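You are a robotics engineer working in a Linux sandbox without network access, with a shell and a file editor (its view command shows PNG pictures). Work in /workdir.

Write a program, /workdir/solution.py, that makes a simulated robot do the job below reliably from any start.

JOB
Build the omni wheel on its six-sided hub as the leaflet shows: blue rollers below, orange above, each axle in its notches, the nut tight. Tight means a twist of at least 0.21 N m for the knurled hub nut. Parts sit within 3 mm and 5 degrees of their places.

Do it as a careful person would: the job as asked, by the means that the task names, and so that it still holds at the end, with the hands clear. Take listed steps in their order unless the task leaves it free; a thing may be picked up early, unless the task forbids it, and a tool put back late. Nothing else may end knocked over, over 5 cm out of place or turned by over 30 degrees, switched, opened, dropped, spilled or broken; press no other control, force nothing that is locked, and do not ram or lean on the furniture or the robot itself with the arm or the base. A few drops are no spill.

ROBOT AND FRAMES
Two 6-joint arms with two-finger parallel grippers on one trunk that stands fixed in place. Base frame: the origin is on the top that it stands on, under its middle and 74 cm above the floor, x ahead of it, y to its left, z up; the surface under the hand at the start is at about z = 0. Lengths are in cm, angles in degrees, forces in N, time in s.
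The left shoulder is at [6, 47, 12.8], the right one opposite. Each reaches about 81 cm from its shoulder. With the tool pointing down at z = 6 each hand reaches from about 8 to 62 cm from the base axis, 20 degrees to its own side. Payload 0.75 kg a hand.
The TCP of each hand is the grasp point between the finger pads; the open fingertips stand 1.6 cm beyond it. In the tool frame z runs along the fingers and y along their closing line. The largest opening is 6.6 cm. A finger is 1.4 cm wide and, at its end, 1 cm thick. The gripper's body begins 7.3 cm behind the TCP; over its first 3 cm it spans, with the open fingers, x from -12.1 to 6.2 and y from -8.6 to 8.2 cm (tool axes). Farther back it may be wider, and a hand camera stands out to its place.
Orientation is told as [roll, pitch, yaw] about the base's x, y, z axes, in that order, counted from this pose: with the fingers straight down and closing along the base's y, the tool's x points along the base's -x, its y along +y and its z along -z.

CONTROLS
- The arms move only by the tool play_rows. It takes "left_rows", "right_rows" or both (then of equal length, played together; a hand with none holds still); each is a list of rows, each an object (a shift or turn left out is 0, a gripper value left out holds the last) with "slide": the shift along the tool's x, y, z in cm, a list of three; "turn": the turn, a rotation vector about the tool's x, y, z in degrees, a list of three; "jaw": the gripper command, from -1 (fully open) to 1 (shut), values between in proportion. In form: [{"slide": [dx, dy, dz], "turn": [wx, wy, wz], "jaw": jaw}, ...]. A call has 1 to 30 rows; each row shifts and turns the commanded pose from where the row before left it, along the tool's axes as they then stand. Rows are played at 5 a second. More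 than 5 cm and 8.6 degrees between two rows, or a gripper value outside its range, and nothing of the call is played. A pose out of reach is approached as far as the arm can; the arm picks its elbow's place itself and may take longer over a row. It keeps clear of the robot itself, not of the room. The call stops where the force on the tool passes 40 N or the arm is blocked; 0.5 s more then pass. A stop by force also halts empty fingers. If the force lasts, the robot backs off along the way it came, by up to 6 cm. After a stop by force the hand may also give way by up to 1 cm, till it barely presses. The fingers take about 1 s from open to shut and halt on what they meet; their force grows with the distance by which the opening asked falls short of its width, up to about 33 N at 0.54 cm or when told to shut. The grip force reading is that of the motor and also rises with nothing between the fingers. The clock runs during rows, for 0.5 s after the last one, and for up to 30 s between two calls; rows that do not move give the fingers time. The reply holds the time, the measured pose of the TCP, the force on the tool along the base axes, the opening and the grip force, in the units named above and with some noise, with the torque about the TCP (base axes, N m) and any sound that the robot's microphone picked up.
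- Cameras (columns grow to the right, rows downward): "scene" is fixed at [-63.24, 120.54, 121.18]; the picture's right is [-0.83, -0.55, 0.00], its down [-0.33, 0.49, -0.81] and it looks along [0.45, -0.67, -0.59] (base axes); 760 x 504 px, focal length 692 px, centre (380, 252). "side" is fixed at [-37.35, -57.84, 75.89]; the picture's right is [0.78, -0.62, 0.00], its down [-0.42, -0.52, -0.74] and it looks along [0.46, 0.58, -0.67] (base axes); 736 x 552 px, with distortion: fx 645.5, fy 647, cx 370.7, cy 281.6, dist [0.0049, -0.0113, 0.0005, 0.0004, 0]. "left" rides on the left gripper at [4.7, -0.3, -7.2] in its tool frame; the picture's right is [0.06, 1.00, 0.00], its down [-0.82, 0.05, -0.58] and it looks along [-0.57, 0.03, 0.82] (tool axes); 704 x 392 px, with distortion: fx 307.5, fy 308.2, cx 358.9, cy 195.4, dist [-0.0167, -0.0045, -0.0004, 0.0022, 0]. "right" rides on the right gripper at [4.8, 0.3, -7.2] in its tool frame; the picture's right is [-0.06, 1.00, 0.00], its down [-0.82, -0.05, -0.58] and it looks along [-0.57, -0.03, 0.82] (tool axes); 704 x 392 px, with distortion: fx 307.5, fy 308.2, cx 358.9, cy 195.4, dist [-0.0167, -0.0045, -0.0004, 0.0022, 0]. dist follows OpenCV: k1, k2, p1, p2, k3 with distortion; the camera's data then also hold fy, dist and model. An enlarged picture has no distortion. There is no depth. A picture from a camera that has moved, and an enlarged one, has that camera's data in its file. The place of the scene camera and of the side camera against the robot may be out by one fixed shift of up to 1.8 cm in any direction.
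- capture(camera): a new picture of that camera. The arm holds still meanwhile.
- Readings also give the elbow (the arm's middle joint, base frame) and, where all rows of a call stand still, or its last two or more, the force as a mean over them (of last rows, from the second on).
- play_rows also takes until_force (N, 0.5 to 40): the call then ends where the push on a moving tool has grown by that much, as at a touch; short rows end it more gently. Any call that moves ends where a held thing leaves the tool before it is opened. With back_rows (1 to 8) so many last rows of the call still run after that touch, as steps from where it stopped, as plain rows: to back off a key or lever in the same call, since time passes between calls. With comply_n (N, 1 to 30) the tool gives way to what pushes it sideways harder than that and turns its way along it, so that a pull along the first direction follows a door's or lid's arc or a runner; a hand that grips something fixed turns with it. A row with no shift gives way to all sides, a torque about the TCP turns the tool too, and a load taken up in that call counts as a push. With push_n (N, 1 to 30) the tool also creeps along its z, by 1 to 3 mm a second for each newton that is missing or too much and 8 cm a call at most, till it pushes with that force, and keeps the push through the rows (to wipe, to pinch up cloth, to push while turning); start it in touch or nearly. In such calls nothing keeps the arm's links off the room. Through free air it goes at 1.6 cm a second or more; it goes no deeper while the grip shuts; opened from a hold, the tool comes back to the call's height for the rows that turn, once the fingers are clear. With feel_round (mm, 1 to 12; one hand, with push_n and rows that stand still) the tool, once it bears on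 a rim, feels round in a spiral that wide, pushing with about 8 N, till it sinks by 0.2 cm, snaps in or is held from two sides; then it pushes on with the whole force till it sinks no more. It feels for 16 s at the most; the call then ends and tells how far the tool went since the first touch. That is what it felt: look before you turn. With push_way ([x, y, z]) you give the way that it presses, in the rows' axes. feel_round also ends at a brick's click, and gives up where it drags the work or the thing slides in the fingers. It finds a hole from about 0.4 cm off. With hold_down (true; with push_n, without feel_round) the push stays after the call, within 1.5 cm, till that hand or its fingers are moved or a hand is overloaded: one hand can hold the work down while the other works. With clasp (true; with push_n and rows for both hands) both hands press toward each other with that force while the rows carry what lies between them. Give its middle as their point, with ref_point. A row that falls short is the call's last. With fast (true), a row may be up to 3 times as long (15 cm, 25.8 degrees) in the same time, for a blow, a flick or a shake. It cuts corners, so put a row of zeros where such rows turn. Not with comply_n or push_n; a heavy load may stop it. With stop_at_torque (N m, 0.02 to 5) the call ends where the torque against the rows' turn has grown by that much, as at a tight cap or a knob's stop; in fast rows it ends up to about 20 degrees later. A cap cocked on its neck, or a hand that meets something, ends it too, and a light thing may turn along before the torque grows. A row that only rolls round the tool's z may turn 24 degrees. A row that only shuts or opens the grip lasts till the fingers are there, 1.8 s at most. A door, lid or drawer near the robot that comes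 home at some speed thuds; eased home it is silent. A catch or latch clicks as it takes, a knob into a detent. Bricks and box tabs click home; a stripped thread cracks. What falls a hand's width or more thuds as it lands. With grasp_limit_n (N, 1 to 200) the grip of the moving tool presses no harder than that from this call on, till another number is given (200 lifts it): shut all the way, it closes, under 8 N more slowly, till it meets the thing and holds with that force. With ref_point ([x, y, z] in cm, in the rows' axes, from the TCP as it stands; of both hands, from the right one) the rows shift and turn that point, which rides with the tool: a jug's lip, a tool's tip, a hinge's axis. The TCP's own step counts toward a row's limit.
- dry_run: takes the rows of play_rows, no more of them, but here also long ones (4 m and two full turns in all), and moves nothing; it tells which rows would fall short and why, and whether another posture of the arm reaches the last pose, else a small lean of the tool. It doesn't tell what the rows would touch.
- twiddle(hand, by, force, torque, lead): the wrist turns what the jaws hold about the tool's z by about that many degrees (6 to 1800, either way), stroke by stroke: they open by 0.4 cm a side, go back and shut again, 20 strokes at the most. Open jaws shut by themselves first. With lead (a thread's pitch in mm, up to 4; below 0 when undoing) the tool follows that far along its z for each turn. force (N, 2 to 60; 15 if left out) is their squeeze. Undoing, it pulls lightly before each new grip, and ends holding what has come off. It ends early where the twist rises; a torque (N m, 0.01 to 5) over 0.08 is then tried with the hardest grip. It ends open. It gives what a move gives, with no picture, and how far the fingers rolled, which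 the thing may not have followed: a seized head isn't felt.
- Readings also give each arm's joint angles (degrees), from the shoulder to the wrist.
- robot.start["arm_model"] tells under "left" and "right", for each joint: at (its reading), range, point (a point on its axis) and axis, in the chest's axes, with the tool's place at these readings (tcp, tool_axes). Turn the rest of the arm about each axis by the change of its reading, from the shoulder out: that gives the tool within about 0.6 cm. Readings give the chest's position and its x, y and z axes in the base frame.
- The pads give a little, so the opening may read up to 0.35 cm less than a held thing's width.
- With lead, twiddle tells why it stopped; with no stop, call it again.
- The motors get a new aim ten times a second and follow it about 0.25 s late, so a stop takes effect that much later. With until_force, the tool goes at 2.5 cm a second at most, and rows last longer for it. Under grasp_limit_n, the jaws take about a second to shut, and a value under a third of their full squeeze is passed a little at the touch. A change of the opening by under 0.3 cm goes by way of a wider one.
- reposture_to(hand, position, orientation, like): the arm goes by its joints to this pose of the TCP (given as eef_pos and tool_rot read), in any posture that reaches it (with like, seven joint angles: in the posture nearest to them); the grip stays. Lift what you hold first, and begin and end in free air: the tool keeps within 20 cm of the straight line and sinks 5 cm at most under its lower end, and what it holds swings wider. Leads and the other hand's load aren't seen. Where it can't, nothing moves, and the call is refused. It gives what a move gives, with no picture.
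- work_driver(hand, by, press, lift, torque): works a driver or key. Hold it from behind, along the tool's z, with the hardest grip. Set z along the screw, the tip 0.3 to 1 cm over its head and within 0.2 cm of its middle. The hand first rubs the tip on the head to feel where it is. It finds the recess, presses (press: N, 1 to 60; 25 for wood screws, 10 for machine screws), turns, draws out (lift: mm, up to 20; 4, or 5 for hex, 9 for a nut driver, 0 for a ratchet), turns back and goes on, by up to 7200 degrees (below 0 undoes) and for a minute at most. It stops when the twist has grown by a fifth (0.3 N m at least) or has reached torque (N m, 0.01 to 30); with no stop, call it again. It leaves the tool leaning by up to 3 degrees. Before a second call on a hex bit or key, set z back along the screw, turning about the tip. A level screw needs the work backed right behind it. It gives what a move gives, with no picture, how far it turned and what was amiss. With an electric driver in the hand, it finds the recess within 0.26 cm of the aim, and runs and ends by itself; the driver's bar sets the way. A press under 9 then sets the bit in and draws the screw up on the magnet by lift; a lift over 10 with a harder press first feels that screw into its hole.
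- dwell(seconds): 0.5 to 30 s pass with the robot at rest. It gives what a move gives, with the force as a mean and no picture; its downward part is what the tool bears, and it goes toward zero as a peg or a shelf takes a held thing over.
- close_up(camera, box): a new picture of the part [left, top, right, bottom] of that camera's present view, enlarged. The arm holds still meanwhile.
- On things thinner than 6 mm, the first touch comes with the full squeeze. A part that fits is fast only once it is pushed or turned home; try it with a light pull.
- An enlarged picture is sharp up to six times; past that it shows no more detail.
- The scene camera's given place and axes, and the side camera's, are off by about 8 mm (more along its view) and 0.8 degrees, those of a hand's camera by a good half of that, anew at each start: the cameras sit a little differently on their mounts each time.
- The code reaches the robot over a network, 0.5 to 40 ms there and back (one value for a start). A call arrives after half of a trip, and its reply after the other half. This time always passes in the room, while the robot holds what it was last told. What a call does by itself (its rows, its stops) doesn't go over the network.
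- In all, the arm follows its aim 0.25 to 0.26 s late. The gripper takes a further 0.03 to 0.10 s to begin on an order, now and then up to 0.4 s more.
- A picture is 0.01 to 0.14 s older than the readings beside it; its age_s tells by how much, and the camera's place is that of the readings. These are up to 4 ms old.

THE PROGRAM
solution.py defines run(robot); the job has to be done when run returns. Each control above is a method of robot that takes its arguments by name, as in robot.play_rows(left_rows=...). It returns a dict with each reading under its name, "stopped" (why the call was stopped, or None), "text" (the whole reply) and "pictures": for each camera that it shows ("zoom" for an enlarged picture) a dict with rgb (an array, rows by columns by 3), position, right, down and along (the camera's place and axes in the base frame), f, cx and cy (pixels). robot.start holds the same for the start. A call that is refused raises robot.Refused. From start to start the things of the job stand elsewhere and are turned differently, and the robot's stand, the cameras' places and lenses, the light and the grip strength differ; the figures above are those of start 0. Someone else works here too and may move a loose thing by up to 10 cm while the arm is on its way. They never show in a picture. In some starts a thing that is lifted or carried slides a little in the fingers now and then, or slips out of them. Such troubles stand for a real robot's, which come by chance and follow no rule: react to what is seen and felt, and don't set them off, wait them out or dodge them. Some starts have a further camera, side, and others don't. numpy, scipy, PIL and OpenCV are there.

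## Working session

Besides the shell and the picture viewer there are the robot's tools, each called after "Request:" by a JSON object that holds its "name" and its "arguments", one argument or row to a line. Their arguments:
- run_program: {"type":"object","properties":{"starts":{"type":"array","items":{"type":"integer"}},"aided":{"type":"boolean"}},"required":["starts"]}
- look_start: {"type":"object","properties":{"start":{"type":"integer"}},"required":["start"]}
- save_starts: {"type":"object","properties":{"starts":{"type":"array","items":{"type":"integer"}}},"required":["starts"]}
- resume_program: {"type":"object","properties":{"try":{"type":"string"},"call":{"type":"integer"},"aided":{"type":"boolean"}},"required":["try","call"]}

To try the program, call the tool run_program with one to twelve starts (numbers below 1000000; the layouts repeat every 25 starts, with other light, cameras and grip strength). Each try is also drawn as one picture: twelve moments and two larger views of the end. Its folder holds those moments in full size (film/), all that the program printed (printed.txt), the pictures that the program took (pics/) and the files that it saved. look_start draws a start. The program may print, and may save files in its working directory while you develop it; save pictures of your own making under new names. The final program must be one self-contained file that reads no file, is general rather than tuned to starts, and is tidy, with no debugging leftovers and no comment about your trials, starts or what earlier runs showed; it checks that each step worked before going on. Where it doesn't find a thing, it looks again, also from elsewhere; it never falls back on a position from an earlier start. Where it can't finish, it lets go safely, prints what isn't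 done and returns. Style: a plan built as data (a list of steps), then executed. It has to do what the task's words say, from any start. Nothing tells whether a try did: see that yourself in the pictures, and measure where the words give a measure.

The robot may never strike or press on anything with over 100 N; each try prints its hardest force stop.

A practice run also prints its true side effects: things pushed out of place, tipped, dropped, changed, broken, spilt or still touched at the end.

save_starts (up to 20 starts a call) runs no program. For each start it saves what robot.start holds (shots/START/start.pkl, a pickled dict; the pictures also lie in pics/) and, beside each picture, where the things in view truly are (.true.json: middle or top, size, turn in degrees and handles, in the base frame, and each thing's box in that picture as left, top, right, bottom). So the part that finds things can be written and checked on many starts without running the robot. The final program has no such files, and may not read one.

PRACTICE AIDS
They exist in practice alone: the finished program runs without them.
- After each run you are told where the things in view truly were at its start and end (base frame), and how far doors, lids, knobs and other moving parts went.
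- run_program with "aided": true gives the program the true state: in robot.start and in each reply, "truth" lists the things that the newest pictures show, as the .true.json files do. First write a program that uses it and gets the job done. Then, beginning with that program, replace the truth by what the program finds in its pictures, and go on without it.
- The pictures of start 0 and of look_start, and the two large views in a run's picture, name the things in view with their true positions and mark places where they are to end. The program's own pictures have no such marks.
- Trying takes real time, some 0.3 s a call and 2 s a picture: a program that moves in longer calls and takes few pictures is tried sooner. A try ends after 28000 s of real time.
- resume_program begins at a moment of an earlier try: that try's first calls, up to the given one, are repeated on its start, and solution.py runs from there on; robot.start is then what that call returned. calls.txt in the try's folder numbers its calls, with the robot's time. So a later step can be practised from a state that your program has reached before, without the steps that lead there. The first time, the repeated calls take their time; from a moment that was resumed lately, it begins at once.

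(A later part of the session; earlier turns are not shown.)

Request:
{"name": "run_program", "arguments": {
  "starts": [0,24,4,13,6,16,18,5],
  "aided": true
}}

```text
start 0: the program ran to its end; ended at 970 s after 1287 calls; force stops 0; side effects: none; picture: runs/041_start0/film.png
truly, at the start (base frame, cm): six-sided hub middle [18.5, -5.9, 3.5], turned -114.0 degrees; lower carrier middle [14.5, 13.9, 1.2], turned -93.0 degrees; middle carrier middle [15.0, -21.1, 1.6], turned -93.0 degrees; star cover middle [14.5, -33.7, 0.8], turned -93.0 degrees; blue roller middle [1.6, 27.5, 1.5], turned -93.0 degrees; blue roller middle [1.2, 20.5, 1.5], turned -93.0 degrees; blue roller middle [0.8, 13.5, 1.5], turned -93.0 degrees; blue roller middle [6.4, 27.2, 1.5], turned -93.0 degrees; blue roller middle [6.0, 20.2, 1.5], turned -93.0 degrees; blue roller middle [5.6, 13.2, 1.5], turned -93.0 degrees; orange roller middle [1.5, -19.8, 1.5], turned -93.0 degrees; orange roller middle [1.2, -26.8, 1.5], turned -93.0 degrees; orange roller middle [0.8, -33.8, 1.5], turned -93.0 degrees; orange roller middle [6.3, -20.0, 1.5], turned -93.0 degrees; orange roller middle [6.0, -27.0, 1.5], turned -93.0 degrees; orange roller middle [5.6, -34.0, 1.5], turned -93.0 degrees
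truly, at the end (base frame, cm): six-sided hub middle [16.3, -1.6, 3.5], turned 134.0 degrees; lower carrier middle [16.2, -1.7, 1.6], turned 133.0 degrees; middle carrier middle [16.3, -1.6, 3.6], turned -106.0 degrees; star cover middle [16.3, -1.6, 5.3], turned -106.0 degrees; blue roller middle [12.4, -2.5, 2.0], turned 104.0 degrees; blue roller middle [17.4, 2.2, 2.0], turned 163.0 degrees; blue roller middle [13.5, 1.2, 2.0], turned -137.0 degrees; blue roller middle [15.1, -5.5, 2.0], turned 163.0 degrees; blue roller middle [20.1, -0.7, 2.0], turned 104.0 degrees; blue roller middle [19.0, -4.6, 2.0], turned -136.0 degrees; orange roller middle [17.3, -5.4, 4.4], turned 15.0 degrees; orange roller middle [13.4, -4.4, 4.4], turned -46.0 degrees; orange roller middle [19.1, 1.2, 4.4], turned -46.0 degrees; orange roller middle [12.5, -0.5, 4.4], turned -106.0 degrees; orange roller middle [15.3, 2.3, 4.4], turned -166.0 degrees; orange roller middle [20.1, -2.7, 4.4], turned -106.0 degrees
The wheel is built and its nut is tight.

start 24: the program ran to its end; ended at 1052 s after 1088 calls; force stops 0; side effects: none; picture: runs/041_start24/film.png
truly, at the start (base frame, cm): six-sided hub middle [19.6, 2.1, 3.5], turned -100.0 degrees; lower carrier middle [15.7, 18.0, 1.2], turned -103.0 degrees; middle carrier middle [19.8, -13.3, 1.6], turned -94.0 degrees; star cover middle [18.9, -25.9, 0.8], turned -94.0 degrees; blue roller middle [5.3, 33.5, 1.5], turned -103.0 degrees; blue roller middle [3.8, 26.7, 1.5], turned -103.0 degrees; blue roller middle [2.2, 19.9, 1.5], turned -103.0 degrees; blue roller middle [10.0, 32.5, 1.5], turned -103.0 degrees; blue roller middle [8.5, 25.6, 1.5], turned -103.0 degrees; blue roller middle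 [6.9, 18.8, 1.5], turned -103.0 degrees; orange roller middle [6.3, -11.7, 1.5], turned -94.0 degrees; orange roller middle [5.8, -18.7, 1.5], turned -94.0 degrees; orange roller middle [5.3, -25.7, 1.5], turned -94.0 degrees; orange roller middle [11.0, -12.1, 1.5], turned -94.0 degrees; orange roller middle [10.6, -19.0, 1.5], turned -94.0 degrees; orange roller middle [10.1, -26.0, 1.5], turned -94.0 degrees
truly, at the end (base frame, cm): six-sided hub middle [20.0, 4.4, 3.5], turned 110.0 degrees; lower carrier middle [19.9, 4.4, 1.6], turned 111.0 degrees; middle carrier middle [19.9, 4.4, 3.6], turned 51.0 degrees; star cover middle [19.9, 4.4, 5.3], turned -69.0 degrees; blue roller middle [22.5, 7.5, 2.0], turned 141.0 degrees; blue roller middle [17.4, 1.3, 2.0], turned -40.0 degrees; blue roller middle [21.4, 0.7, 2.0], turned -159.0 degrees; blue roller middle [18.6, 8.2, 2.0], turned -159.0 degrees; blue roller middle [16.0, 5.1, 2.0], turned 81.0 degrees; blue roller middle [23.9, 3.8, 2.0], turned 81.0 degrees; orange roller middle [23.0, 1.9, 4.4], turned 51.0 degrees; orange roller middle [23.7, 5.8, 4.4], turned 110.0 degrees; orange roller middle [16.2, 2.9, 4.4], turned -69.0 degrees; orange roller middle [16.8, 6.9, 4.4], turned 51.0 degrees; orange roller middle [20.6, 8.3, 4.4], turned -9.0 degrees; orange roller middle [19.3, 0.4, 4.4], turned -9.0 degrees
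tighten the nut: the nut does not take the twist
tighten the nut: the nut does not take the twist
The wheel is built and its nut is tight.

start 4: the program ran to its end; ended at 937 s after 1040 calls; force stops 0; side effects: none; picture: runs/041_start4/film.png
truly, at the start (base frame, cm): six-sided hub middle [12.7, 2.8, 3.5], turned -85.0 degrees; lower carrier middle [16.1, 21.7, 1.2], turned -87.0 degrees; middle carrier middle [17.3, -14.5, 1.6], turned -78.0 degrees; star cover middle [20.0, -26.8, 0.8], turned -78.0 degrees; blue roller middle [1.9, 33.8, 1.5], turned -87.0 degrees; blue roller middle [2.2, 26.8, 1.5], turned -87.0 degrees; blue roller middle [2.6, 19.8, 1.5], turned -87.0 degrees; blue roller middle [6.7, 34.0, 1.5], turned -87.0 degrees; blue roller middle [7.0, 27.0, 1.5], turned -87.0 degrees; blue roller middle [7.4, 20.0, 1.5], turned -87.0 degrees; orange roller middle [3.9, -16.7, 1.5], turned -78.0 degrees; orange roller middle [5.4, -23.5, 1.5], turned -78.0 degrees; orange roller middle [6.9, -30.3, 1.5], turned -78.0 degrees; orange roller middle [8.6, -15.6, 1.5], turned -78.0 degrees; orange roller middle [10.1, -22.5, 1.5], turned -78.0 degrees; orange roller middle [11.5, -29.3, 1.5], turned -78.0 degrees
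truly, at the end (base frame, cm): six-sided hub middle [18.4, 0.1, 3.5], turned -90.0 degrees; lower carrier middle [18.3, 0.1, 1.6], turned -89.0 degrees; middle carrier middle [18.3, 0.1, 3.6], turned -89.0 degrees; star cover middle [18.4, 0.1, 5.3], turned -90.0 degrees; blue roller middle [14.9, -2.0, 2.0], turned -60.0 degrees; blue roller middle [18.4, -3.9, 2.0], turned -179.0 degrees; blue roller middle [14.9, 2.1, 2.0], turned -119.0 degrees; blue roller middle [21.8, 2.1, 2.0], turned -59.0 degrees; blue roller middle [18.2, 4.0, 2.0], turned -179.0 degrees; blue roller middle [21.8, -1.8, 2.0], turned -119.0 degrees; orange roller middle [16.4, -3.4, 4.4], turned -29.0 degrees; orange roller middle [20.3, 3.5, 4.4], turned -29.0 degrees; orange roller middle [20.4, -3.3, 4.4], turned -149.0 degrees; orange roller middle [22.3, 0.1, 4.4], turned -89.0 degrees; orange roller middle [14.3, -0.1, 4.4], turned -89.0 degrees; orange roller middle [16.3, 3.5, 4.4], turned -149.0 degrees
put on the lower carrier: the wheel is no longer where it was
put on the star cover: the star cover does not go down the post
The wheel is built and its nut is tight.

start 13: the program ran to its end; ended at 884 s after 1044 calls; force stops 0; side effects: none; picture: runs/041_start13/film.png
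truly, at the start (base frame, cm): six-sided hub middle [17.7, -1.1, 3.5], turned -99.0 degrees; lower carrier middle [17.4, 16.7, 1.2], turned -100.0 degrees; middle carrier middle [14.8, -20.1, 1.6], turned -90.0 degrees; star cover middle [14.9, -32.7, 0.8], turned -90.0 degrees; blue roller middle [6.2, 31.7, 1.5], turned -100.0 degrees; blue roller middle [5.0, 24.8, 1.5], turned -100.0 degrees; blue roller middle [3.8, 17.9, 1.5], turned -100.0 degrees; blue roller middle [10.9, 30.8, 1.5], turned -100.0 degrees; blue roller middle [9.7, 23.9, 1.5], turned -100.0 degrees; blue roller middle [8.5, 17.0, 1.5], turned -100.0 degrees; orange roller middle [1.2, -19.5, 1.5], turned -90.0 degrees; orange roller middle [1.2, -26.5, 1.5], turned -90.0 degrees; orange roller middle [1.3, -33.5, 1.5], turned -90.0 degrees; orange roller middle [6.0, -19.4, 1.5], turned -90.0 degrees; orange roller middle [6.0, -26.4, 1.5], turned -90.0 degrees; orange roller middle [6.1, -33.4, 1.5], turned -90.0 degrees
truly, at the end (base frame, cm): six-sided hub middle [17.5, -2.0, 3.5], turned -107.0 degrees; lower carrier middle [17.5, -2.1, 1.6], turned -107.0 degrees; middle carrier middle [17.5, -2.1, 3.6], turned -107.0 degrees; star cover middle [17.5, -2.0, 5.3], turned -107.0 degrees; blue roller middle [13.7, -3.0, 2.0], turned -77.0 degrees; blue roller middle [16.3, -5.9, 2.0], turned -17.0 degrees; blue roller middle [18.7, 1.7, 2.0], turned -17.0 degrees; blue roller middle [14.8, 0.9, 2.0], turned -137.0 degrees; blue roller middle [20.3, -5.0, 2.0], turned -137.0 degrees; blue roller middle [21.4, -1.2, 2.0], turned -77.0 degrees; orange roller middle [16.6, 1.8, 4.4], turned -167.0 degrees; orange roller middle [13.7, -0.9, 4.4], turned -107.0 degrees; orange roller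 middle [20.5, 0.6, 4.4], turned -47.0 degrees; orange roller middle [14.6, -4.8, 4.4], turned -47.0 degrees; orange roller middle [21.3, -3.3, 4.4], turned -107.0 degrees; orange roller middle [18.4, -6.0, 4.4], turned -167.0 degrees
The wheel is built and its nut is tight.

start 6: the program ran to its end; ended at 806 s after 756 calls; force stops 0; side effects: none; picture: runs/041_start6/film.png
truly, at the start (base frame, cm): six-sided hub middle [13.7, 2.4, 3.5], turned -90.0 degrees; lower carrier middle [17.6, 15.9, 1.2], turned -99.0 degrees; middle carrier middle [16.8, -14.1, 1.6], turned -91.0 degrees; star cover middle [16.6, -26.7, 0.8], turned -91.0 degrees; blue roller middle [6.2, 30.7, 1.5], turned -99.0 degrees; blue roller middle [5.1, 23.8, 1.5], turned -99.0 degrees; blue roller middle [3.9, 16.9, 1.5], turned -99.0 degrees; blue roller middle [10.9, 29.9, 1.5], turned -99.0 degrees; blue roller middle [9.8, 23.0, 1.5], turned -99.0 degrees; blue roller middle [8.7, 16.1, 1.5], turned -99.0 degrees; orange roller middle [3.3, -13.1, 1.5], turned -91.0 degrees; orange roller middle [3.1, -20.1, 1.5], turned -91.0 degrees; orange roller middle [3.0, -27.1, 1.5], turned -91.0 degrees; orange roller middle [8.1, -13.2, 1.5], turned -91.0 degrees; orange roller middle [7.9, -20.2, 1.5], turned -91.0 degrees; orange roller middle [7.8, -27.2, 1.5], turned -91.0 degrees
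truly, at the end (base frame, cm): six-sided hub middle [16.3, 1.9, 3.5], turned 112.0 degrees; lower carrier middle [16.3, 1.9, 1.6], turned 52.0 degrees; middle carrier middle [16.3, 1.9, 3.6], turned 112.0 degrees; star cover middle [16.2, 1.9, 5.3], turned -128.0 degrees; blue roller middle [14.8, 5.7, 2.0], turned 22.0 degrees; blue roller middle [13.8, -1.2, 2.0], turned 143.0 degrees; blue roller middle [17.7, -1.8, 2.0], turned 22.0 degrees; blue roller middle [18.7, 5.0, 2.0], turned 142.0 degrees; blue roller middle [12.3, 2.5, 2.0], turned 82.0 degrees; blue roller middle [20.2, 1.3, 2.0], turned 82.0 degrees; orange roller middle [19.4, -0.6, 4.4], turned 53.0 degrees; orange roller middle [15.7, -2.0, 4.4], turned 172.0 degrees; orange roller middle [16.9, 5.8, 4.4], turned 172.0 degrees; orange roller middle [20.0, 3.4, 4.4], turned 112.0 degrees; orange roller middle [13.1, 4.4, 4.4], turned 52.0 degrees; orange roller middle [12.6, 0.5, 4.4], turned 112.0 degrees
The wheel is built and its nut is tight.

start 16: the program ran to its end; ended at 870 s after 849 calls; force stops 0; side effects: none; picture: runs/041_start16/film.png
truly, at the start (base frame, cm): six-sided hub middle [20.8, 1.8, 3.5], turned -63.0 degrees; lower carrier middle [15.1, 20.7, 1.2], turned -87.0 degrees; middle carrier middle [18.1, -15.2, 1.6], turned -87.0 degrees; star cover middle [18.7, -27.8, 0.8], turned -87.0 degrees; blue roller middle [1.0, 32.9, 1.5], turned -87.0 degrees; blue roller middle [1.3, 25.9, 1.5], turned -87.0 degrees; blue roller middle [1.6, 18.9, 1.5], turned -87.0 degrees; blue roller middle [5.8, 33.1, 1.5], turned -87.0 degrees; blue roller middle [6.1, 26.1, 1.5], turned -87.0 degrees; blue roller middle [6.4, 19.1, 1.5], turned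 -87.0 degrees; orange roller middle [4.5, -15.1, 1.5], turned -87.0 degrees; orange roller middle [4.8, -22.1, 1.5], turned -87.0 degrees; orange roller middle [5.1, -29.1, 1.5], turned -87.0 degrees; orange roller middle [9.3, -14.9, 1.5], turned -87.0 degrees; orange roller middle [9.6, -21.9, 1.5], turned -87.0 degrees; orange roller middle [9.9, -28.9, 1.5], turned -87.0 degrees
truly, at the end (base frame, cm): six-sided hub middle [16.1, 1.8, 3.5], turned 51.0 degrees; lower carrier middle [16.1, 1.8, 1.6], turned 52.0 degrees; middle carrier middle [16.1, 1.8, 3.6], turned 51.0 degrees; star cover middle [16.1, 1.8, 5.3], turned -129.0 degrees; blue roller middle [18.6, 4.9, 2.0], turned -39.0 degrees; blue roller middle [12.1, 2.4, 2.0], turned -99.0 degrees; blue roller middle [13.6, -1.4, 2.0], turned -38.0 degrees; blue roller middle [20.0, 1.2, 2.0], turned 82.0 degrees; blue roller middle [17.6, -1.9, 2.0], turned 21.0 degrees; blue roller middle [14.7, 5.5, 2.0], turned 21.0 degrees; orange roller middle [19.9, 3.2, 4.4], turned 111.0 degrees; orange roller middle [12.4, 0.4, 4.4], turned -69.0 degrees; orange roller middle [15.5, -2.1, 4.4], turned -10.0 degrees; orange roller middle [13.1, 4.3, 4.4], turned 51.0 degrees; orange roller middle [19.2, -0.8, 4.4], turned 51.0 degrees; orange roller middle [16.7, 5.7, 4.4], turned -9.0 degrees
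The wheel is built and its nut is tight.

start 18: the program ran to its end; ended at 916 s after 910 calls; force stops 0; side effects: none; picture: runs/041_start18/film.png
truly, at the start (base frame, cm): six-sided hub middle [15.5, -2.9, 3.5], turned -80.0 degrees; lower carrier middle [19.2, 17.0, 1.2], turned -77.0 degrees; middle carrier middle [18.8, -21.1, 1.6], turned -92.0 degrees; star cover middle [18.4, -33.7, 0.8], turned -92.0 degrees; blue roller middle [3.0, 26.4, 1.5], turned -77.0 degrees; blue roller middle [4.6, 19.6, 1.5], turned -77.0 degrees; blue roller middle [6.2, 12.7, 1.5], turned -77.0 degrees; blue roller middle [7.7, 27.5, 1.5], turned -77.0 degrees; blue roller middle [9.3, 20.7, 1.5], turned -77.0 degrees; blue roller middle [10.9, 13.8, 1.5], turned -77.0 degrees; orange roller middle [5.2, -20.0, 1.5], turned -92.0 degrees; orange roller middle [5.0, -27.0, 1.5], turned -92.0 degrees; orange roller middle [4.8, -34.0, 1.5], turned -92.0 degrees; orange roller middle [10.0, -20.1, 1.5], turned -92.0 degrees; orange roller middle [9.8, -27.1, 1.5], turned -92.0 degrees; orange roller middle [9.6, -34.1, 1.5], turned -92.0 degrees
truly, at the end (base frame, cm): six-sided hub middle [17.8, -1.0, 3.5], turned 48.0 degrees; lower carrier middle [17.8, -1.0, 1.6], turned 47.0 degrees; middle carrier middle [17.9, -1.0, 3.6], turned 167.0 degrees; star cover middle [17.8, -1.0, 5.3], turned 168.0 degrees; blue roller middle [20.5, 1.9, 2.0], turned 138.0 degrees; blue roller middle [19.0, -4.8, 2.0], turned 17.0 degrees; blue roller middle [21.7, -1.8, 2.0], turned 77.0 degrees; blue roller middle [15.1, -4.0, 2.0], turned -43.0 degrees; blue roller middle [13.9, -0.1, 2.0], turned 78.0 degrees; blue roller middle [16.6, 2.8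, 2.0], turned 18.0 degrees; orange roller middle [15.0, 1.7, 4.4], turned -132.0 degrees; orange roller middle [21.7, 0.2, 4.4], turned 107.0 degrees; orange roller middle [14.1, -2.1, 4.4], turned 107.0 degrees; orange roller middle [20.8, -3.7, 4.4], turned -132.0 degrees; orange roller middle [17.0, -4.9, 4.4], turned 167.0 degrees; orange roller middle [18.7, 2.9, 4.4], turned 167.0 degrees
The wheel is built and its nut is tight.

start 5: the program ran to its end; ended at 830 s after 749 calls; force stops 0; side effects: none; picture: runs/041_start5/film.png
truly, at the start (base frame, cm): six-sided hub middle [12.9, 0.9, 3.5], turned -100.0 degrees; lower carrier middle [19.4, 20.4, 1.2], turned -87.0 degrees; middle carrier middle [18.0, -17.8, 1.6], turned -96.0 degrees; star cover middle [16.6, -30.4, 0.8], turned -96.0 degrees; blue roller middle [5.2, 32.5, 1.5], turned -87.0 degrees; blue roller middle [5.6, 25.5, 1.5], turned -87.0 degrees; blue roller middle [5.9, 18.5, 1.5], turned -87.0 degrees; blue roller middle [10.0, 32.8, 1.5], turned -87.0 degrees; blue roller middle [10.4, 25.8, 1.5], turned -87.0 degrees; blue roller middle [10.7, 18.8, 1.5], turned -87.0 degrees; orange roller middle [4.5, -15.7, 1.5], turned -96.0 degrees; orange roller middle [3.8, -22.7, 1.5], turned -96.0 degrees; orange roller middle [3.0, -29.6, 1.5], turned -96.0 degrees; orange roller middle [9.3, -16.2, 1.5], turned -96.0 degrees; orange roller middle [8.6, -23.2, 1.5], turned -96.0 degrees; orange roller middle [7.8, -30.1, 1.5], turned -96.0 degrees
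truly, at the end (base frame, cm): six-sided hub middle [19.1, 1.0, 3.5], turned -143.0 degrees; lower carrier middle [19.1, 1.1, 1.6], turned -84.0 degrees; middle carrier middle [19.1, 1.0, 3.6], turned -143.0 degrees; star cover middle [19.1, 1.0, 5.3], turned -144.0 degrees; blue roller middle [19.5, -2.9, 2.0], turned -173.0 degrees; blue roller middle [22.3, 3.4, 2.0], turned -54.0 degrees; blue roller middle [15.9, -1.3, 2.0], turned -54.0 degrees; blue roller middle [18.7, 5.0, 2.0], turned -174.0 degrees; blue roller middle [15.5, 2.6, 2.0], turned -114.0 degrees; blue roller middle [22.7, -0.6, 2.0], turned -114.0 degrees; orange roller middle [23.0, 1.4, 4.4], turned -83.0 degrees; orange roller middle [20.6, 4.6, 4.4], turned 157.0 degrees; orange roller middle [17.5, -2.6, 4.4], turned 157.0 degrees; orange roller middle [16.7, 4.2, 4.4], turned -143.0 degrees; orange roller middle [21.5, -2.2, 4.4], turned -143.0 degrees; orange roller middle [15.1, 0.5, 4.4], turned -83.0 degrees
The wheel is built and its nut is tight.
```

```bash
cd /workdir; for s in 0 24 4 13 6 16 18 5; do echo "== $s"; grep -E "Trouble|Error|!!|sound|NOTE|END" runs/041_start$s/log.txt | cut -c1-230; done
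```

```text
== 0
[16 c80 t57] NOTE move wheel [18.38 -5.68] 6.0 -> [16.2 -1.5] 6.0
[18 c94 t73] NOTE moved [16.25 -1.61 -0.03] 5.8 {'blue roller': set(), 'orange roller': set()}
[62 c411 t295] NOTE move wheel [16.04 -1.81] 4.0 -> [16.04 -1.81] -78.4
[65 c429 t314] NOTE moved [15.83 -1.95  0.01] -78.7 {'blue roller': {0, 1, 2, 4, 5}, 'orange roller': set()}
[152 c1281 t963] !! play_rows stopped in row 7 (left hand): the torque grew by the amount asked; the commanded pose is now the measured one
[153 c1287 t970] END cpu 155
== 24
[57 c498 t288] NOTE move wheel [20.05  2.49] 19.9 -> [20.05  2.49] 107.5
[60 c516 t308] NOTE moved [19.78  2.43 -0.04] 107.0 {'blue roller': {1, 2, 3, 4, 5}, 'orange roller': set()}
[110 c749 t539] NOTE move wheel [18.97  1.8 ] 107.7 -> [18.97  1.8 ] -122.3
[113 c768 t563] NOTE moved [18.81  1.84 -0.03] -122.6 {'blue roller': {0, 1, 2, 3, 4, 5}, 'orange roller': {0, 1, 2, 3, 4}}
[149 c1009 t922] Trouble tighten the nut Trouble('the nut does not take the twist') | tighten_nut:1774
[153 c1047 t988] Trouble tighten the nut Trouble('the nut does not take the twist') | tighten_nut:1774
[157 c1082 t1045] !! play_rows stopped in row 4 (left hand): the torque grew by the amount asked; the commanded pose is now the measured one
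[158 c1088 t1052] END cpu 124
== 4
[16 c80 t58] NOTE move wheel [12.41  2.82] -26.5 -> [18.2  1.5] -26.5
[18 c94 t74] NOTE moved [18.27  1.52 -0.04] -26.3 {'blue roller': set(), 'orange roller': set()}
[22 c113 t95] Trouble put on the lower carrier Trouble('the wheel is no longer where it was') | lose_wheel:1271 < see_both:1454 < carry_over:1433 < put_plate:1559
[25 c133 t113] NOTE move wheel [26.86  0.15] 33.0 -> [18.2   0.15] 33.0
[27 c147 t130] NOTE moved [18.29  0.24 -0.02] 32.9 {'blue roller': set(), 'orange roller': set()}
[132 c837 t638] Trouble put on the star cover Trouble('the star cover does not go down the post') | put_plate:1571
[159 c1034 t930] !! play_rows stopped in row 9 (left hand): the torque grew by the amount asked; the commanded pose is now the measured one
[160 c1040 t937] END cpu 127
== 13
[143 c1038 t877] !! play_rows stopped in row 13 (left hand): the torque grew by the amount asked; the commanded pose is now the measured one
[144 c1044 t884] END cpu 120
== 6
[16 c80 t59] NOTE move wheel [15.09  2.04] 31.6 -> [17.96  1.5 ] 31.6
[18 c94 t73] NOTE moved [18.    1.46 -0.07] 32.3 {'blue roller': set(), 'orange roller': set()}
[106 c520 t470] NOTE move wheel [16.57  1.95] 28.8 -> [16.57  1.95] -101.2
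[109 c538 t494] NOTE moved [16.53  1.95  0.01] -101.0 {'blue roller': {0, 1, 2, 3, 4, 5}, 'orange roller': {1, 2, 3, 4, 5}}
[143 c750 t799] !! play_rows stopped in row 14 (left hand): the torque grew by the amount asked; the commanded pose is now the measured one
[144 c756 t806] END cpu 93
== 16
[16 c80 t57] NOTE move wheel [21.2   1.66] -3.3 -> [16.63  1.5 ] -3.3
[18 c96 t76] NOTE moved [16.7   1.57 -0.05] -3.1 {'blue roller': set(), 'orange roller': set()}
[109 c615 t534] NOTE move wheel [16.17  1.65] -4.6 -> [16.17  1.65] 125.4
[112 c633 t556] NOTE moved [15.96  1.68 -0.02] 125.6 {'blue roller': {0, 1, 2, 3, 4, 5}, 'orange roller': {0, 2, 3, 4, 5}}
[144 c843 t864] !! play_rows stopped in row 14 (left hand): the torque grew by the amount asked; the commanded pose is now the measured one
[145 c849 t870] END cpu 105
== 18
[16 c80 t57] NOTE move wheel [16.   -3.44] -19.7 -> [18.2 -1.5] -19.7
[18 c94 t72] NOTE moved [18.15 -1.55 -0.05] -20.5 {'blue roller': set(), 'orange roller': set()}
[56 c290 t255] NOTE move wheel [18.07 -1.57] -22.9 -> [18.07 -1.57] -152.9
[59 c309 t278] NOTE moved [18.05 -1.5  -0.02] -152.4 {'blue roller': {0, 1, 2, 3, 4}, 'orange roller': set()}
[145 c904 t908] !! play_rows stopped in row 3 (left hand): the torque grew by the amount asked; the commanded pose is now the measured one
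[146 c910 t916] END cpu 107
== 5
[16 c80 t56] NOTE move wheel [12.13  0.58] 18.5 -> [18.16  0.58] 18.5
[18 c94 t72] NOTE moved [18.26  0.53 -0.03] 18.5 {'blue roller': set(), 'orange roller': set()}
[142 c743 t823] !! play_rows stopped in row 3 (left hand): the torque grew by the amount asked; the commanded pose is now the measured one
[143 c749 t830] END cpu 90
```

```bash
cd /workdir; for s in 0 24 4 13 6 16 18 5; do echo "== $s"; grep -E "LEAN" runs/041_start$s/log.txt | awk '{printf "%s:%s%s ", $5, substr($6,1,1), substr($7,1,1)} END{print ""}'; grep NUT runs/041_start$s/log.txt | awk '{printf "%s(%s) ", $6, $9} END{print ""}'; done; cat dev/stat.py
```

```text
== 0
18:Tb 8:Tb 13:Fb 13:Fb 13:Fb 13:Tb 18:Tb 13:Tb 19:Fb 18:Fb 18:Tb 18:To 18:To 18:To 23:To 23:Fo 23:To 18:To 
0.784(-80.9) 0.696(-80.9) 0.610(-81.0) 0.543(-82.1) 0.452(-82.3) 0.380(-82.5) 0.288(-82.6) 0.208(-82.8) 0.114(-82.7) 0.049(-82.9) 0.069(-82.9) 0.057(-91.9) 0.079(-106.5) 
== 24
27:Tb 18:Tb 18:Tb 20:Tb 18:Tb 18:Tb 18:To 18:To 18:To 18:To 18:To 18:To 
0.755(-125.3) 0.674(-125.4) 0.587(-125.5) 0.503(-127.1) 0.413(-128.4) 0.326(-128.5) 0.243(-128.7) 0.162(-129.6) 0.071(-129.7) 0.047(-131.7) 0.034(-131.8) 0.048(-150.8) 0.049(-136.7) 0.031(-123.8) 0.015(-111.5) 0.017(-99.8) 0.032(-87.4) 0.015(-75.8) 0.023(-62.9) 0.025(-69.1) 
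== 4
24:Tb 23:Tb 18:Tb 18:Tb 18:Tb 13:Tb 18:To 18:To 17:To 18:To 18:To 13:To 
0.748(33.7) 0.666(33.4) 0.582(33.4) 0.495(33.2) 0.413(33.1) 0.329(33.1) 0.241(33.0) 0.167(33.2) 0.080(33.1) 0.033(32.6) 0.026(32.6) 0.007(30.0) 
== 13
18:Tb 18:Tb 18:Tb 18:Tb 18:Tb 13:Tb 18:To 18:To 24:To 20:To 18:To 17:Fo 18:To 
0.742(19.5) 0.661(19.3) 0.589(19.3) 0.503(19.2) 0.407(19.1) 0.322(19.0) 0.241(18.9) 0.149(18.9) 0.071(18.8) 0.029(18.4) 0.044(18.5) 0.032(12.2) 
== 6
18:Tb 18:Tb 18:Tb 13:Tb 18:Tb 18:Tb 18:To 18:To 18:To 18:To 13:To 19:To 
0.744(-101.9) 0.652(-101.9) 0.577(-102.1) 0.491(-102.1) 0.407(-102.2) 0.321(-102.4) 0.240(-102.6) 0.154(-102.6) 0.075(-102.6) 0.030(-104.6) 0.018(-104.6) 0.011(-126.8) 
== 16
13:Tb 18:Tb 20:Fb 19:Fb 20:Fb 20:Tb 18:Tb 8:Tb 17:Tb 18:To 18:To 18:Fo 18:Fo 18:To 18:To 18:To 18:To 
0.755(125.8) 0.674(125.8) 0.582(125.6) 0.503(125.5) 0.417(125.4) 0.335(125.3) 0.249(125.0) 0.170(124.8) 0.082(124.7) 0.050(123.6) 0.029(123.6) 0.026(110.8) 
== 18
18:Fb 18:Tb 18:Tb 18:Tb 13:Tb 18:Tb 18:Tb 18:To 19:To 20:To 17:To 18:To 18:Fo 18:Fo 18:To 
0.758(-152.3) 0.677(-152.6) 0.592(-152.7) 0.512(-152.9) 0.420(-153.0) 0.339(-153.0) 0.254(-153.3) 0.174(-153.4) 0.095(-153.5) 0.060(-157.8) 0.055(-158.9) 0.042(-158.9) 0.058(-129.1) 0.050(-132.1) 
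== 5
18:Tb 18:Fb 19:Fb 18:Tb 18:Tb 18:Tb 18:Tb 18:Tb 18:To 18:To 18:To 18:To 14:Fo 14:To 13:Fo 13:Fo 13:To 
0.746(15.2) 0.665(15.1) 0.587(13.8) 0.503(13.7) 0.422(13.7) 0.340(13.5) 0.253(13.3) 0.173(13.2) 0.088(13.1) 0.047(12.0) 0.026(12.1) 0.044(38.8) 0.025(36.6) 
import sys,glob,re
w=lambda a:(a+30)%60-30
for d in sorted(sum((glob.glob('/workdir/runs/%s*'%a) for a in sys.argv[1:]),[])):
    try: L=open(d+'/log.txt').read().split('\n')
    except OSError: continue
    out=[];step='';tw=None;last=None
    for l in L:
        if 'STEP' in l: step=l.split('STEP ')[1]
        m=re.search(r'TWIST \[\s*(\S+)\s+(\S+?)\s*\]',l)
        if m: tw=float(m[2])
        if 'TRUTH' in l:
            m=re.search(r'\] (\S+) (\S+) (\[.*)',l.split('hub',1)[1]);hy=float(m[1]);P=eval(m[3]);last=(hy,P)
            if step.startswith(('settle','check')): out.append('%s %s(%s)'%(step[:2]+step.split()[2][:1],','.join('%d'%w(p[3]-hy) for p in P if p[0] in('low','mid','sta')),tw))
    print(d[-11:],' | '.join(out),'| end',last and [round(w(p[3]-last[0])) for p in last[1] if p[0] in('low','mid','sta')])
```

```bash
cd /workdir; ls runs/041_start24 | head -30; ls runs/041_start24 | wc -l; sed -n '975,1090p' runs/041_start24/calls.txt | cut -c1-200; ls dev
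```

```text
calls.txt
film
film.png
log.txt
p001.jpg
p002.jpg
p003.jpg
p004.jpg
p005.jpg
p006.jpg
p007.jpg
p008.jpg
p009.jpg
p010.jpg
p011.jpg
p012.jpg
p013.jpg
p014.jpg
p015.jpg
p016.jpg
p017.jpg
p018.jpg
p019.jpg
p020.jpg
p021.jpg
p022.jpg
p023.jpg
p024.jpg
p025.jpg
p026.jpg
195
975 854.9 s dry_run
976 854.9 s dry_run
977 859.0 s play_rows
978 859.1 s close_up
979 861.9 s play_rows
980 861.9 s close_up
981 863.6 s play_rows
982 865.0 s play_rows
983 866.1 s play_rows
984 867.4 s play_rows
985 869.0 s play_rows
986 876.9 s play_rows
987 879.0 s play_rows
988 881.8 s play_rows
989 881.8 s close_up
990 883.6 s play_rows
991 884.9 s play_rows
992 886.0 s play_rows
993 887.4 s play_rows
994 888.9 s play_rows
995 894.4 s play_rows
996 896.6 s play_rows
997 899.3 s play_rows
998 899.3 s close_up
999 901.2 s play_rows
1000 902.7 s play_rows
1001 904.2 s play_rows
1002 905.8 s play_rows
1003 907.3 s play_rows
1004 908.8 s play_rows
1005 910.0 s play_rows
1006 911.1 s play_rows
1007 912.6 s play_rows
1008 919.7 s play_rows
1009 921.9 s play_rows
1010 922.8 s play_rows
1011 924.5 s play_rows
1012 926.1 s play_rows
1013 926.1 s dry_run
1014 926.1 s dry_run
1015 927.5 s play_rows
1016 927.5 s close_up
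1017 930.3 s play_rows
1018 930.4 s close_up
1019 932.1 s play_rows
1020 933.5 s play_rows
1021 935.0 s play_rows
1022 936.5 s play_rows
1023 937.7 s play_rows
1024 938.8 s play_rows
1025 940.3 s play_rows
1026 946.3 s play_rows
1027 948.4 s play_rows
1028 951.1 s play_rows
1029 951.2 s close_up
1030 953.0 s play_rows
1031 954.5 s play_rows
1032 955.7 s play_rows
1033 956.8 s play_rows
1034 958.3 s play_rows
1035 963.9 s play_rows
1036 966.0 s play_rows
1037 968.8 s play_rows
1038 968.8 s close_up
1039 970.7 s play_rows
1040 972.3 s play_rows
1041 973.8 s play_rows
1042 975.4 s play_rows
1043 976.5 s play_rows
1044 977.6 s play_rows
1045 979.1 s play_rows
1046 985.9 s play_rows
1047 988.0 s play_rows
1048 988.9 s play_rows
1049 990.6 s play_rows
1050 992.2 s play_rows
1051 992.2 s dry_run
1052 992.2 s dry_run
1053 993.6 s play_rows
1054 993.6 s close_up
1055 996.4 s play_rows
1056 996.5 s close_up
1057 998.5 s play_rows
1058 999.8 s play_rows
1059 1001.3 s play_rows
1060 1002.9 s play_rows
1061 1004.0 s play_rows
1062 1005.1 s play_rows
1063 1006.7 s play_rows
1064 1012.2 s play_rows
1065 1014.3 s play_rows
1066 1017.1 s play_rows
1067 1017.1 s close_up
1068 1018.8 s play_rows
1069 1020.6 s play_rows
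1070 1021.7 s play_rows
1071 1022.8 s play_rows
1072 1024.4 s play_rows
1073 1030.7 s play_rows
1074 1032.8 s play_rows
1075 1035.5 s play_rows
1076 1035.6 s close_up
1077 1037.8 s play_rows
1078 1039.3 s play_rows
1079 1040.4 s play_rows
1080 1041.5 s play_rows
1081 1043.1 s play_rows
1082 1044.7 s play_rows
1083 1047.0 s play_rows
1084 1047.0 s close_up
1085 1048.2 s reposture_to
1086 1048.2 s dry_run
1087 1048.2 s dry_run
1088 1051.6 s play_rows
base.py
e1.py
e10.py
e11.py
e12.py
e13.py
e14.py
e15.py
e16.py
e17.py
e18.py
e19.py
e2.py
e20.py
e21.py
e22.py
e23.py
e24.py
e3.py
e4.py
e5.py
e6.py
e7.py
e8.py
e9.py
ed.py
full.py
hooks.py
kin.py
ld.py
lint.py
rect.py
src_v1
src_v2
src_v3
stat.py
t1.py
t10.py
t11.py
t12.py
t13.py
t14.py
t2.pkl
t2.py
t20.py
t21.py
t22.py
t3.py
t4.py
t5.py
t6.py
t7.py
t8.py
t9.py
vt.py
```

View /workdir/runs/041_start24/film.png

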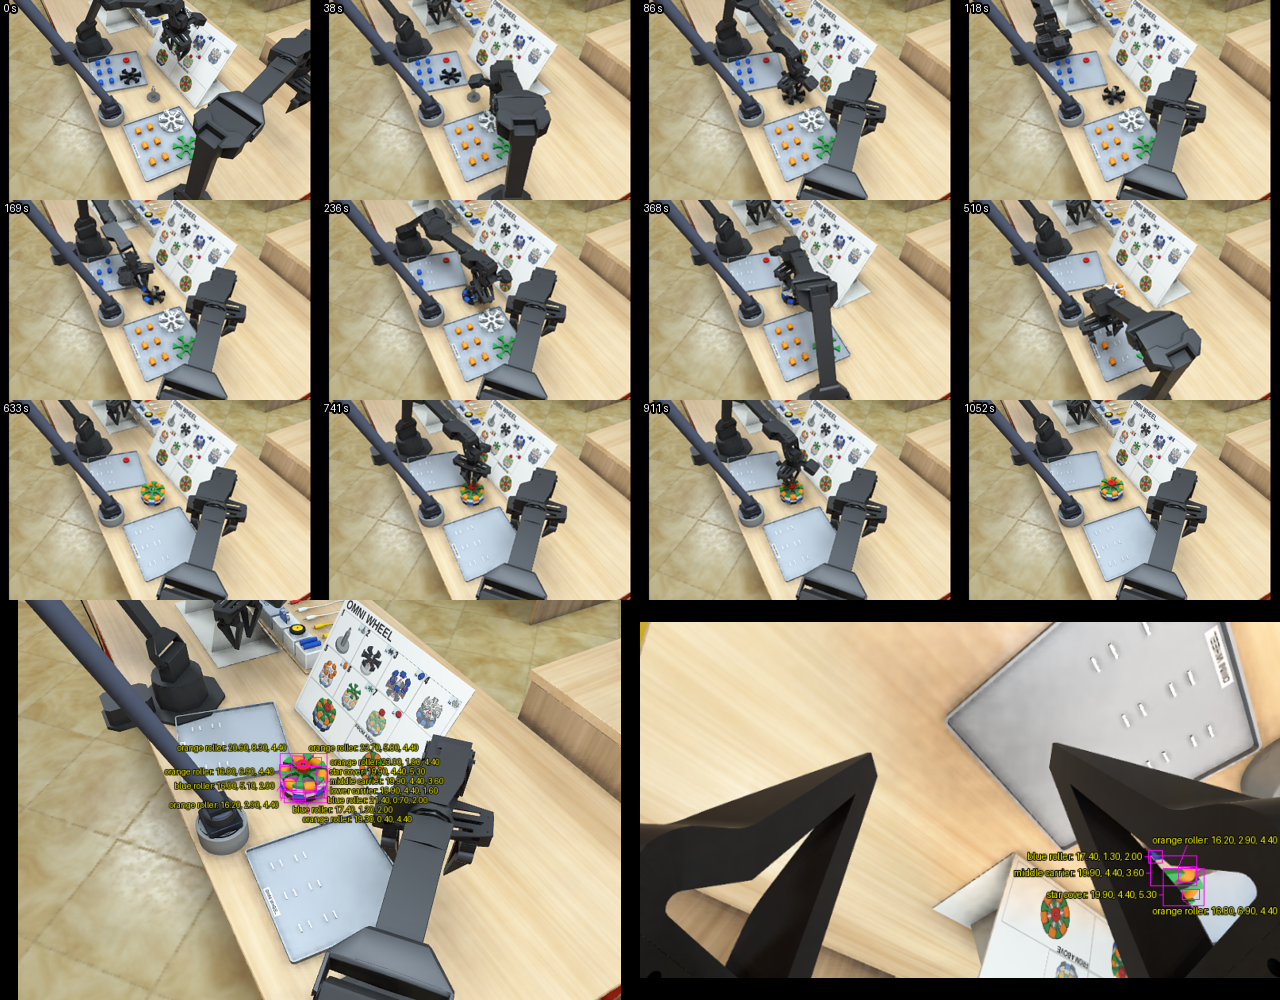

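```bash
cd /workdir; ls -d runs/03[3-9]* runs/040*; for e in 21 22 23 24; do echo "--- e$e"; cat dev/e$e.py; done
```

```text
runs/033_start13
runs/034_start13
runs/035_start13
runs/036_start13
runs/037_start13
runs/038_start0
runs/039_start0
runs/040_start24
--- e21
def probe(b,h,tag):
    r=h.read(b.robot.dwell(seconds=.5));w=b.wheel
    view=b.picture(h,w.bounds(.8));at=b.in_camera(h,w)[1]
    if getattr(b,'last',None) is not None: at=b.last
    best=None
    for yaw in (0,-5,-10,5,10):
        g=at@flat(yaw=yaw)
        f=b.fit(view,w,g,spread_about(g[:3,:3],[.5,.5,.3],[3,3,5]),.4,others=[(NUT.shape,g@flat(z=b.nut_height))])
        if best is None or f.score>best.score: best=f
    f=best;b.last=f.at;ih=h.true_mount(h.errors)@f.at;top=carry(ih,[0,0,7.06])
    n=max((b.fit(view,Thing(NUT,pose(),None),f.at@flat(z=b.nut_height,yaw=s),spread_about(at[:3,:3],[.05,.05,.1],[1,1,5]),.15) for s in(0,5,10,15)),key=lambda f:f.score)
    rd=inverse(h.at)@w.at
    for p in D.view.pixels(carry(f.at,f.rows[:,:3])): cv2.circle(D.im,tuple(np.round(p).astype(int)),0,(255,0,255),-1)
    say('NOTE',tag,'s%.2f'%f.score,'top',top,'slope',np.degrees(ih[:2,2]),'yaw %.1f'%yaw_of(ih),'nut %.1f'%wrap(yaw_of(inverse(f.at)@n.at),20),'| read top',carry(rd,[0,0,7.06]),np.degrees(rd[:2,2]),'%.1f'%yaw_of(rd),'F',r['left_wrist_force'],'M',r['left_moment'])
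@wrapm(Hand,'play')
def _(old,h,*a,**k):
    r=old(h,*a,**k)
    if getattr(D,'pl',0): say('NOTE  play',np.degrees(h.at[:2,2]),h.at[:3,3],'F',r['left_wrist_force'],'M',r['left_moment'])
    return r

def press2(h,force,b):
    bias=np.zeros(6);rad=unit((h.at[:3,3]-h.chain.points[0])*[1,1,0]);side=np.cross(UP,rad)
    for share in (.5,1,1,1):
        upright=pointing_down(*h.at[:3,3],yaw_of(h.at)-180)
        c=h.holding_command(h.joints_for(nudged(upright,bias+np.r_[0,0,0,rad*b]),h.joints),share*force)
        rows,h.command=h.rows(h.leg(h.command,c,0,.6,8));r=h.play(rows+[{}])
        lean=gap(upright,h.at)[3:]@side
        if share==1 and abs(lean)<.35: break
        bias[3:]+=lean*side
    return rad,side

def run(robot):
    D.robot=robot=Spy(robot)
    f=[f for f in STATES if abs(int(STATES[f])-robot.start['clock'])<8][0]
    b=restore(robot,'/workdir/runs/%s.pkl'%f);h=b.hands[0]
    b.visit_wheel(h)
    for k,(op,push,tq) in enumerate(((2.0,35,.32),(2.0,35,.42),(2.0,35,.38),(2.0,35,.35),(2.0,35,.32),(1.8,35,.32),(1.6,35,.32),(2.15,35,.32),(2.0,38,.35),(2.0,28,.28))):
        b.see_nut(h,25);b.last=None
        h.open_to(op);h.land(b.over_stud(h,b.nut_height+NUT_HEIGHT+.3,25),1.2,.1,.25);h.sink(.6)
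        def rep(tag):
            r=h.read(robot.dwell(seconds=.5));g=gap(h.at,pointing_down(*h.at[:3,3],yaw_of(h.at)-180))[3:];F=np.array(r['left_wrist_force']);M=np.array(r['left_moment'])
            say('NOTE',tag,'op',op,push,tq,'z %.2f'%h.at[2,3],'yaw %.1f'%yaw_of(h.at),'Fz %.1f'%F[2],'Mz %.2f'%M[2])
        try:
            rad,side=press2(h,push,0)
            rep('press');probe(b,h,'   ')
            h.roll(45 if k==0 else 18,pace=2.7,stop_at_torque=tq);rep('  roll')
            probe(b,h,'   ')
            h.press(0)
        except Stopped:
            rep('  stop');probe(b,h,'   ');b.see_nut(h,25);h.align_command()
    flush()
STATES={'032_start13/state0731':789,'032_start4/state0719':812}
--- e22
def run(robot):
    D.robot=robot=Spy(robot);b=Builder(robot);h=b.hands[1]
    h.align_command();q=h.chain.solve(h.command,h.joints);say('NOTE q',q,h.chain.ranges.T)
    def go(t,step=5):
        nonlocal q
        n=int(np.abs(t-q).max()/step)+1
        rows,h.command=h.rows([h.chain.place(q+(t-q)*(k+1)/n)[0] for k in range(n)]);r=h.play(rows+[{},{}]);q=t.copy()
        return h.chain.solve(h.command,h.joints)-h.joints,np.array(r['right_moment'])@h.reading[:3,2]
    def hyst(j):
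        e=np.eye(6)[j];q0=q.copy();go(q0-3*e);a=[];c=[]
        for d in (0,3): l,m=go(q0+d*1.03*e,1.5);a.append((l[j],m))
        for d in (0,-3): l,m=go(q0+d*1.07*e,1.5);c.append((l[j],m))
        for d in (0.3,3.2): l,m=go(q0+d*e,1.5);a.append((l[j],m))
        for d in (0.2,-3.3): l,m=go(q0+d*e,1.5);c.append((l[j],m))
        go(q0);a=np.mean(a,0);c=np.mean(c,0)
        say('NOTE joint',j,'at',q0[3:],'tool z',h.reading[:3,2],'x',h.reading[:3,0],'half %.3f mid %.3f  Mhalf %.3f Mmid %.3f'%((a-c)[0]/2,(a+c)[0]/2,(a-c)[1]/2,(a+c)[1]/2))
    base=q.copy();base[4]=np.sign(base[4])*80;go(base)
    hyst(5);hyst(3)
    s=1 if h.chain.place(base+np.eye(6)[3]*10)[0][1,3]<h.chain.place(base)[0][1,3] else -1
    for a in (35,75):
        t=base.copy();t[3]+=s*a;go(t);hyst(3)
    for r in (0,45,90,135):
        u=t.copy();u[5]=r-45;go(u);hyst(5)
--- e23
def run(robot):
    D.robot=robot=Spy(robot)
    b=UPK(open('/workdir/runs/032_start0/state0546.pkl','rb')).load()[0];h=b.hands[1]
    for x in b.hands: x.read(robot.start);x.align_command()
    b.park(h);say('NOTE errors',h.errors)
    short=lambda t:t[:t.find('right joints allow')][-330:].replace('\n',' | ')
    for pitch in (0,9,-9,15,-15):
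        t=pointing_down(1.65,-33.1,1.2,89,pitch)
        for dy,dz in ((0,0),(0,-.5),(0,-1),(0,-2),(-.5,0),(-1,0),(-2,0)):
            try: rows=h.rows(h.route([raised(t,9),pose((0,dy,dz))@t],[40.]*2,50.)[0])[0]
            except OutOfReach: say('NOTE',pitch,dy,dz,'out');continue
            say('NOTE',pitch,dy,dz,h.is_easy(t),robot.dry_run(right_rows=rows)['text'][:260].replace('\n',' | '))
    for pitch in (0,9,-9):
        t=pointing_down(1.65,-33.1,3.4,89,pitch)
        if b.try_travel(h,[raised(t,3)],3.3):
            for z in (0,-.4):
                rows,h.command=h.rows(h.route([raised(t,z)],[1.])[0]);r=h.play(rows);say('NOTE played',pitch,z,gap(h.at,raised(t,z))[:3],r['stopped'],short(r['text']),[k for k in r if k not in robot.start])
            h.move(raised(t,6));h.align_command()
--- e24
class Done(BaseException): pass
@wrapm(Builder,'lower_roller')
def _(old,s,hand,seat,leaning):
    say('NOTE lean',180-tilt_of(s.aim(hand,s.wheel.at@leaning)),'seat',(s.wheel.at@seat)[:3,3])
    r=old(s,hand,seat,leaning)
    def rep(t):
        q=hand.read(s.robot.dwell(seconds=.5));A=hand.at[:3,:3].T
        say('NOTE',t,s.offset(seat),'tilt %.1f'%(180-tilt_of(hand.at)),'F',A@q['left_wrist_force'],'M',A@q['left_moment'],hand.reading[:3,3],hand.reading[:3,2])
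    rep('end')
    for k in range(3): hand.sink(.4);rep('sunk')
    for cam in ('scene','side'):
        if cam in ROBOT_START['pictures']:
            p=ROBOT_START['pictures'][cam];d=np.array([8,-1,7])-p['position'];u=p['f']*np.array([d@p['right'],d@p['down']])/(d@p['along'])+[p['cx'],p['cy']]
            Image.fromarray(s.robot.close_up(camera=cam,box=[int(u[0]-90),int(u[1]-70),int(u[0]+90),int(u[1]+70)])['pictures']['zoom']['rgb']).save(cam+'.png')
    Image.fromarray(s.robot.capture(camera='left')['pictures']['left']['rgb']).save('left.png')
    r=s.hands[1];s.travel(r,[pointing_down(22,-24,14,120,35),pointing_down(22,-26,16,100,30)])
    Image.fromarray(s.robot.capture(camera='right')['pictures']['right']['rgb']).save('right.png')
    raise Done
_r2=run
def run(robot):
    global ROBOT_START,RESUME
    ROBOT_START={'pictures':{c:robot.capture(camera=c)['pictures'][c] for c in ('scene',)}}
    try: ROBOT_START['pictures']['side']=robot.capture(camera='side')['pictures']['side']
    except Exception: pass
    RESUME='/workdir/runs/032_start24/state0201.pkl'
    try: _r2(robot)
    except Done: pass
```

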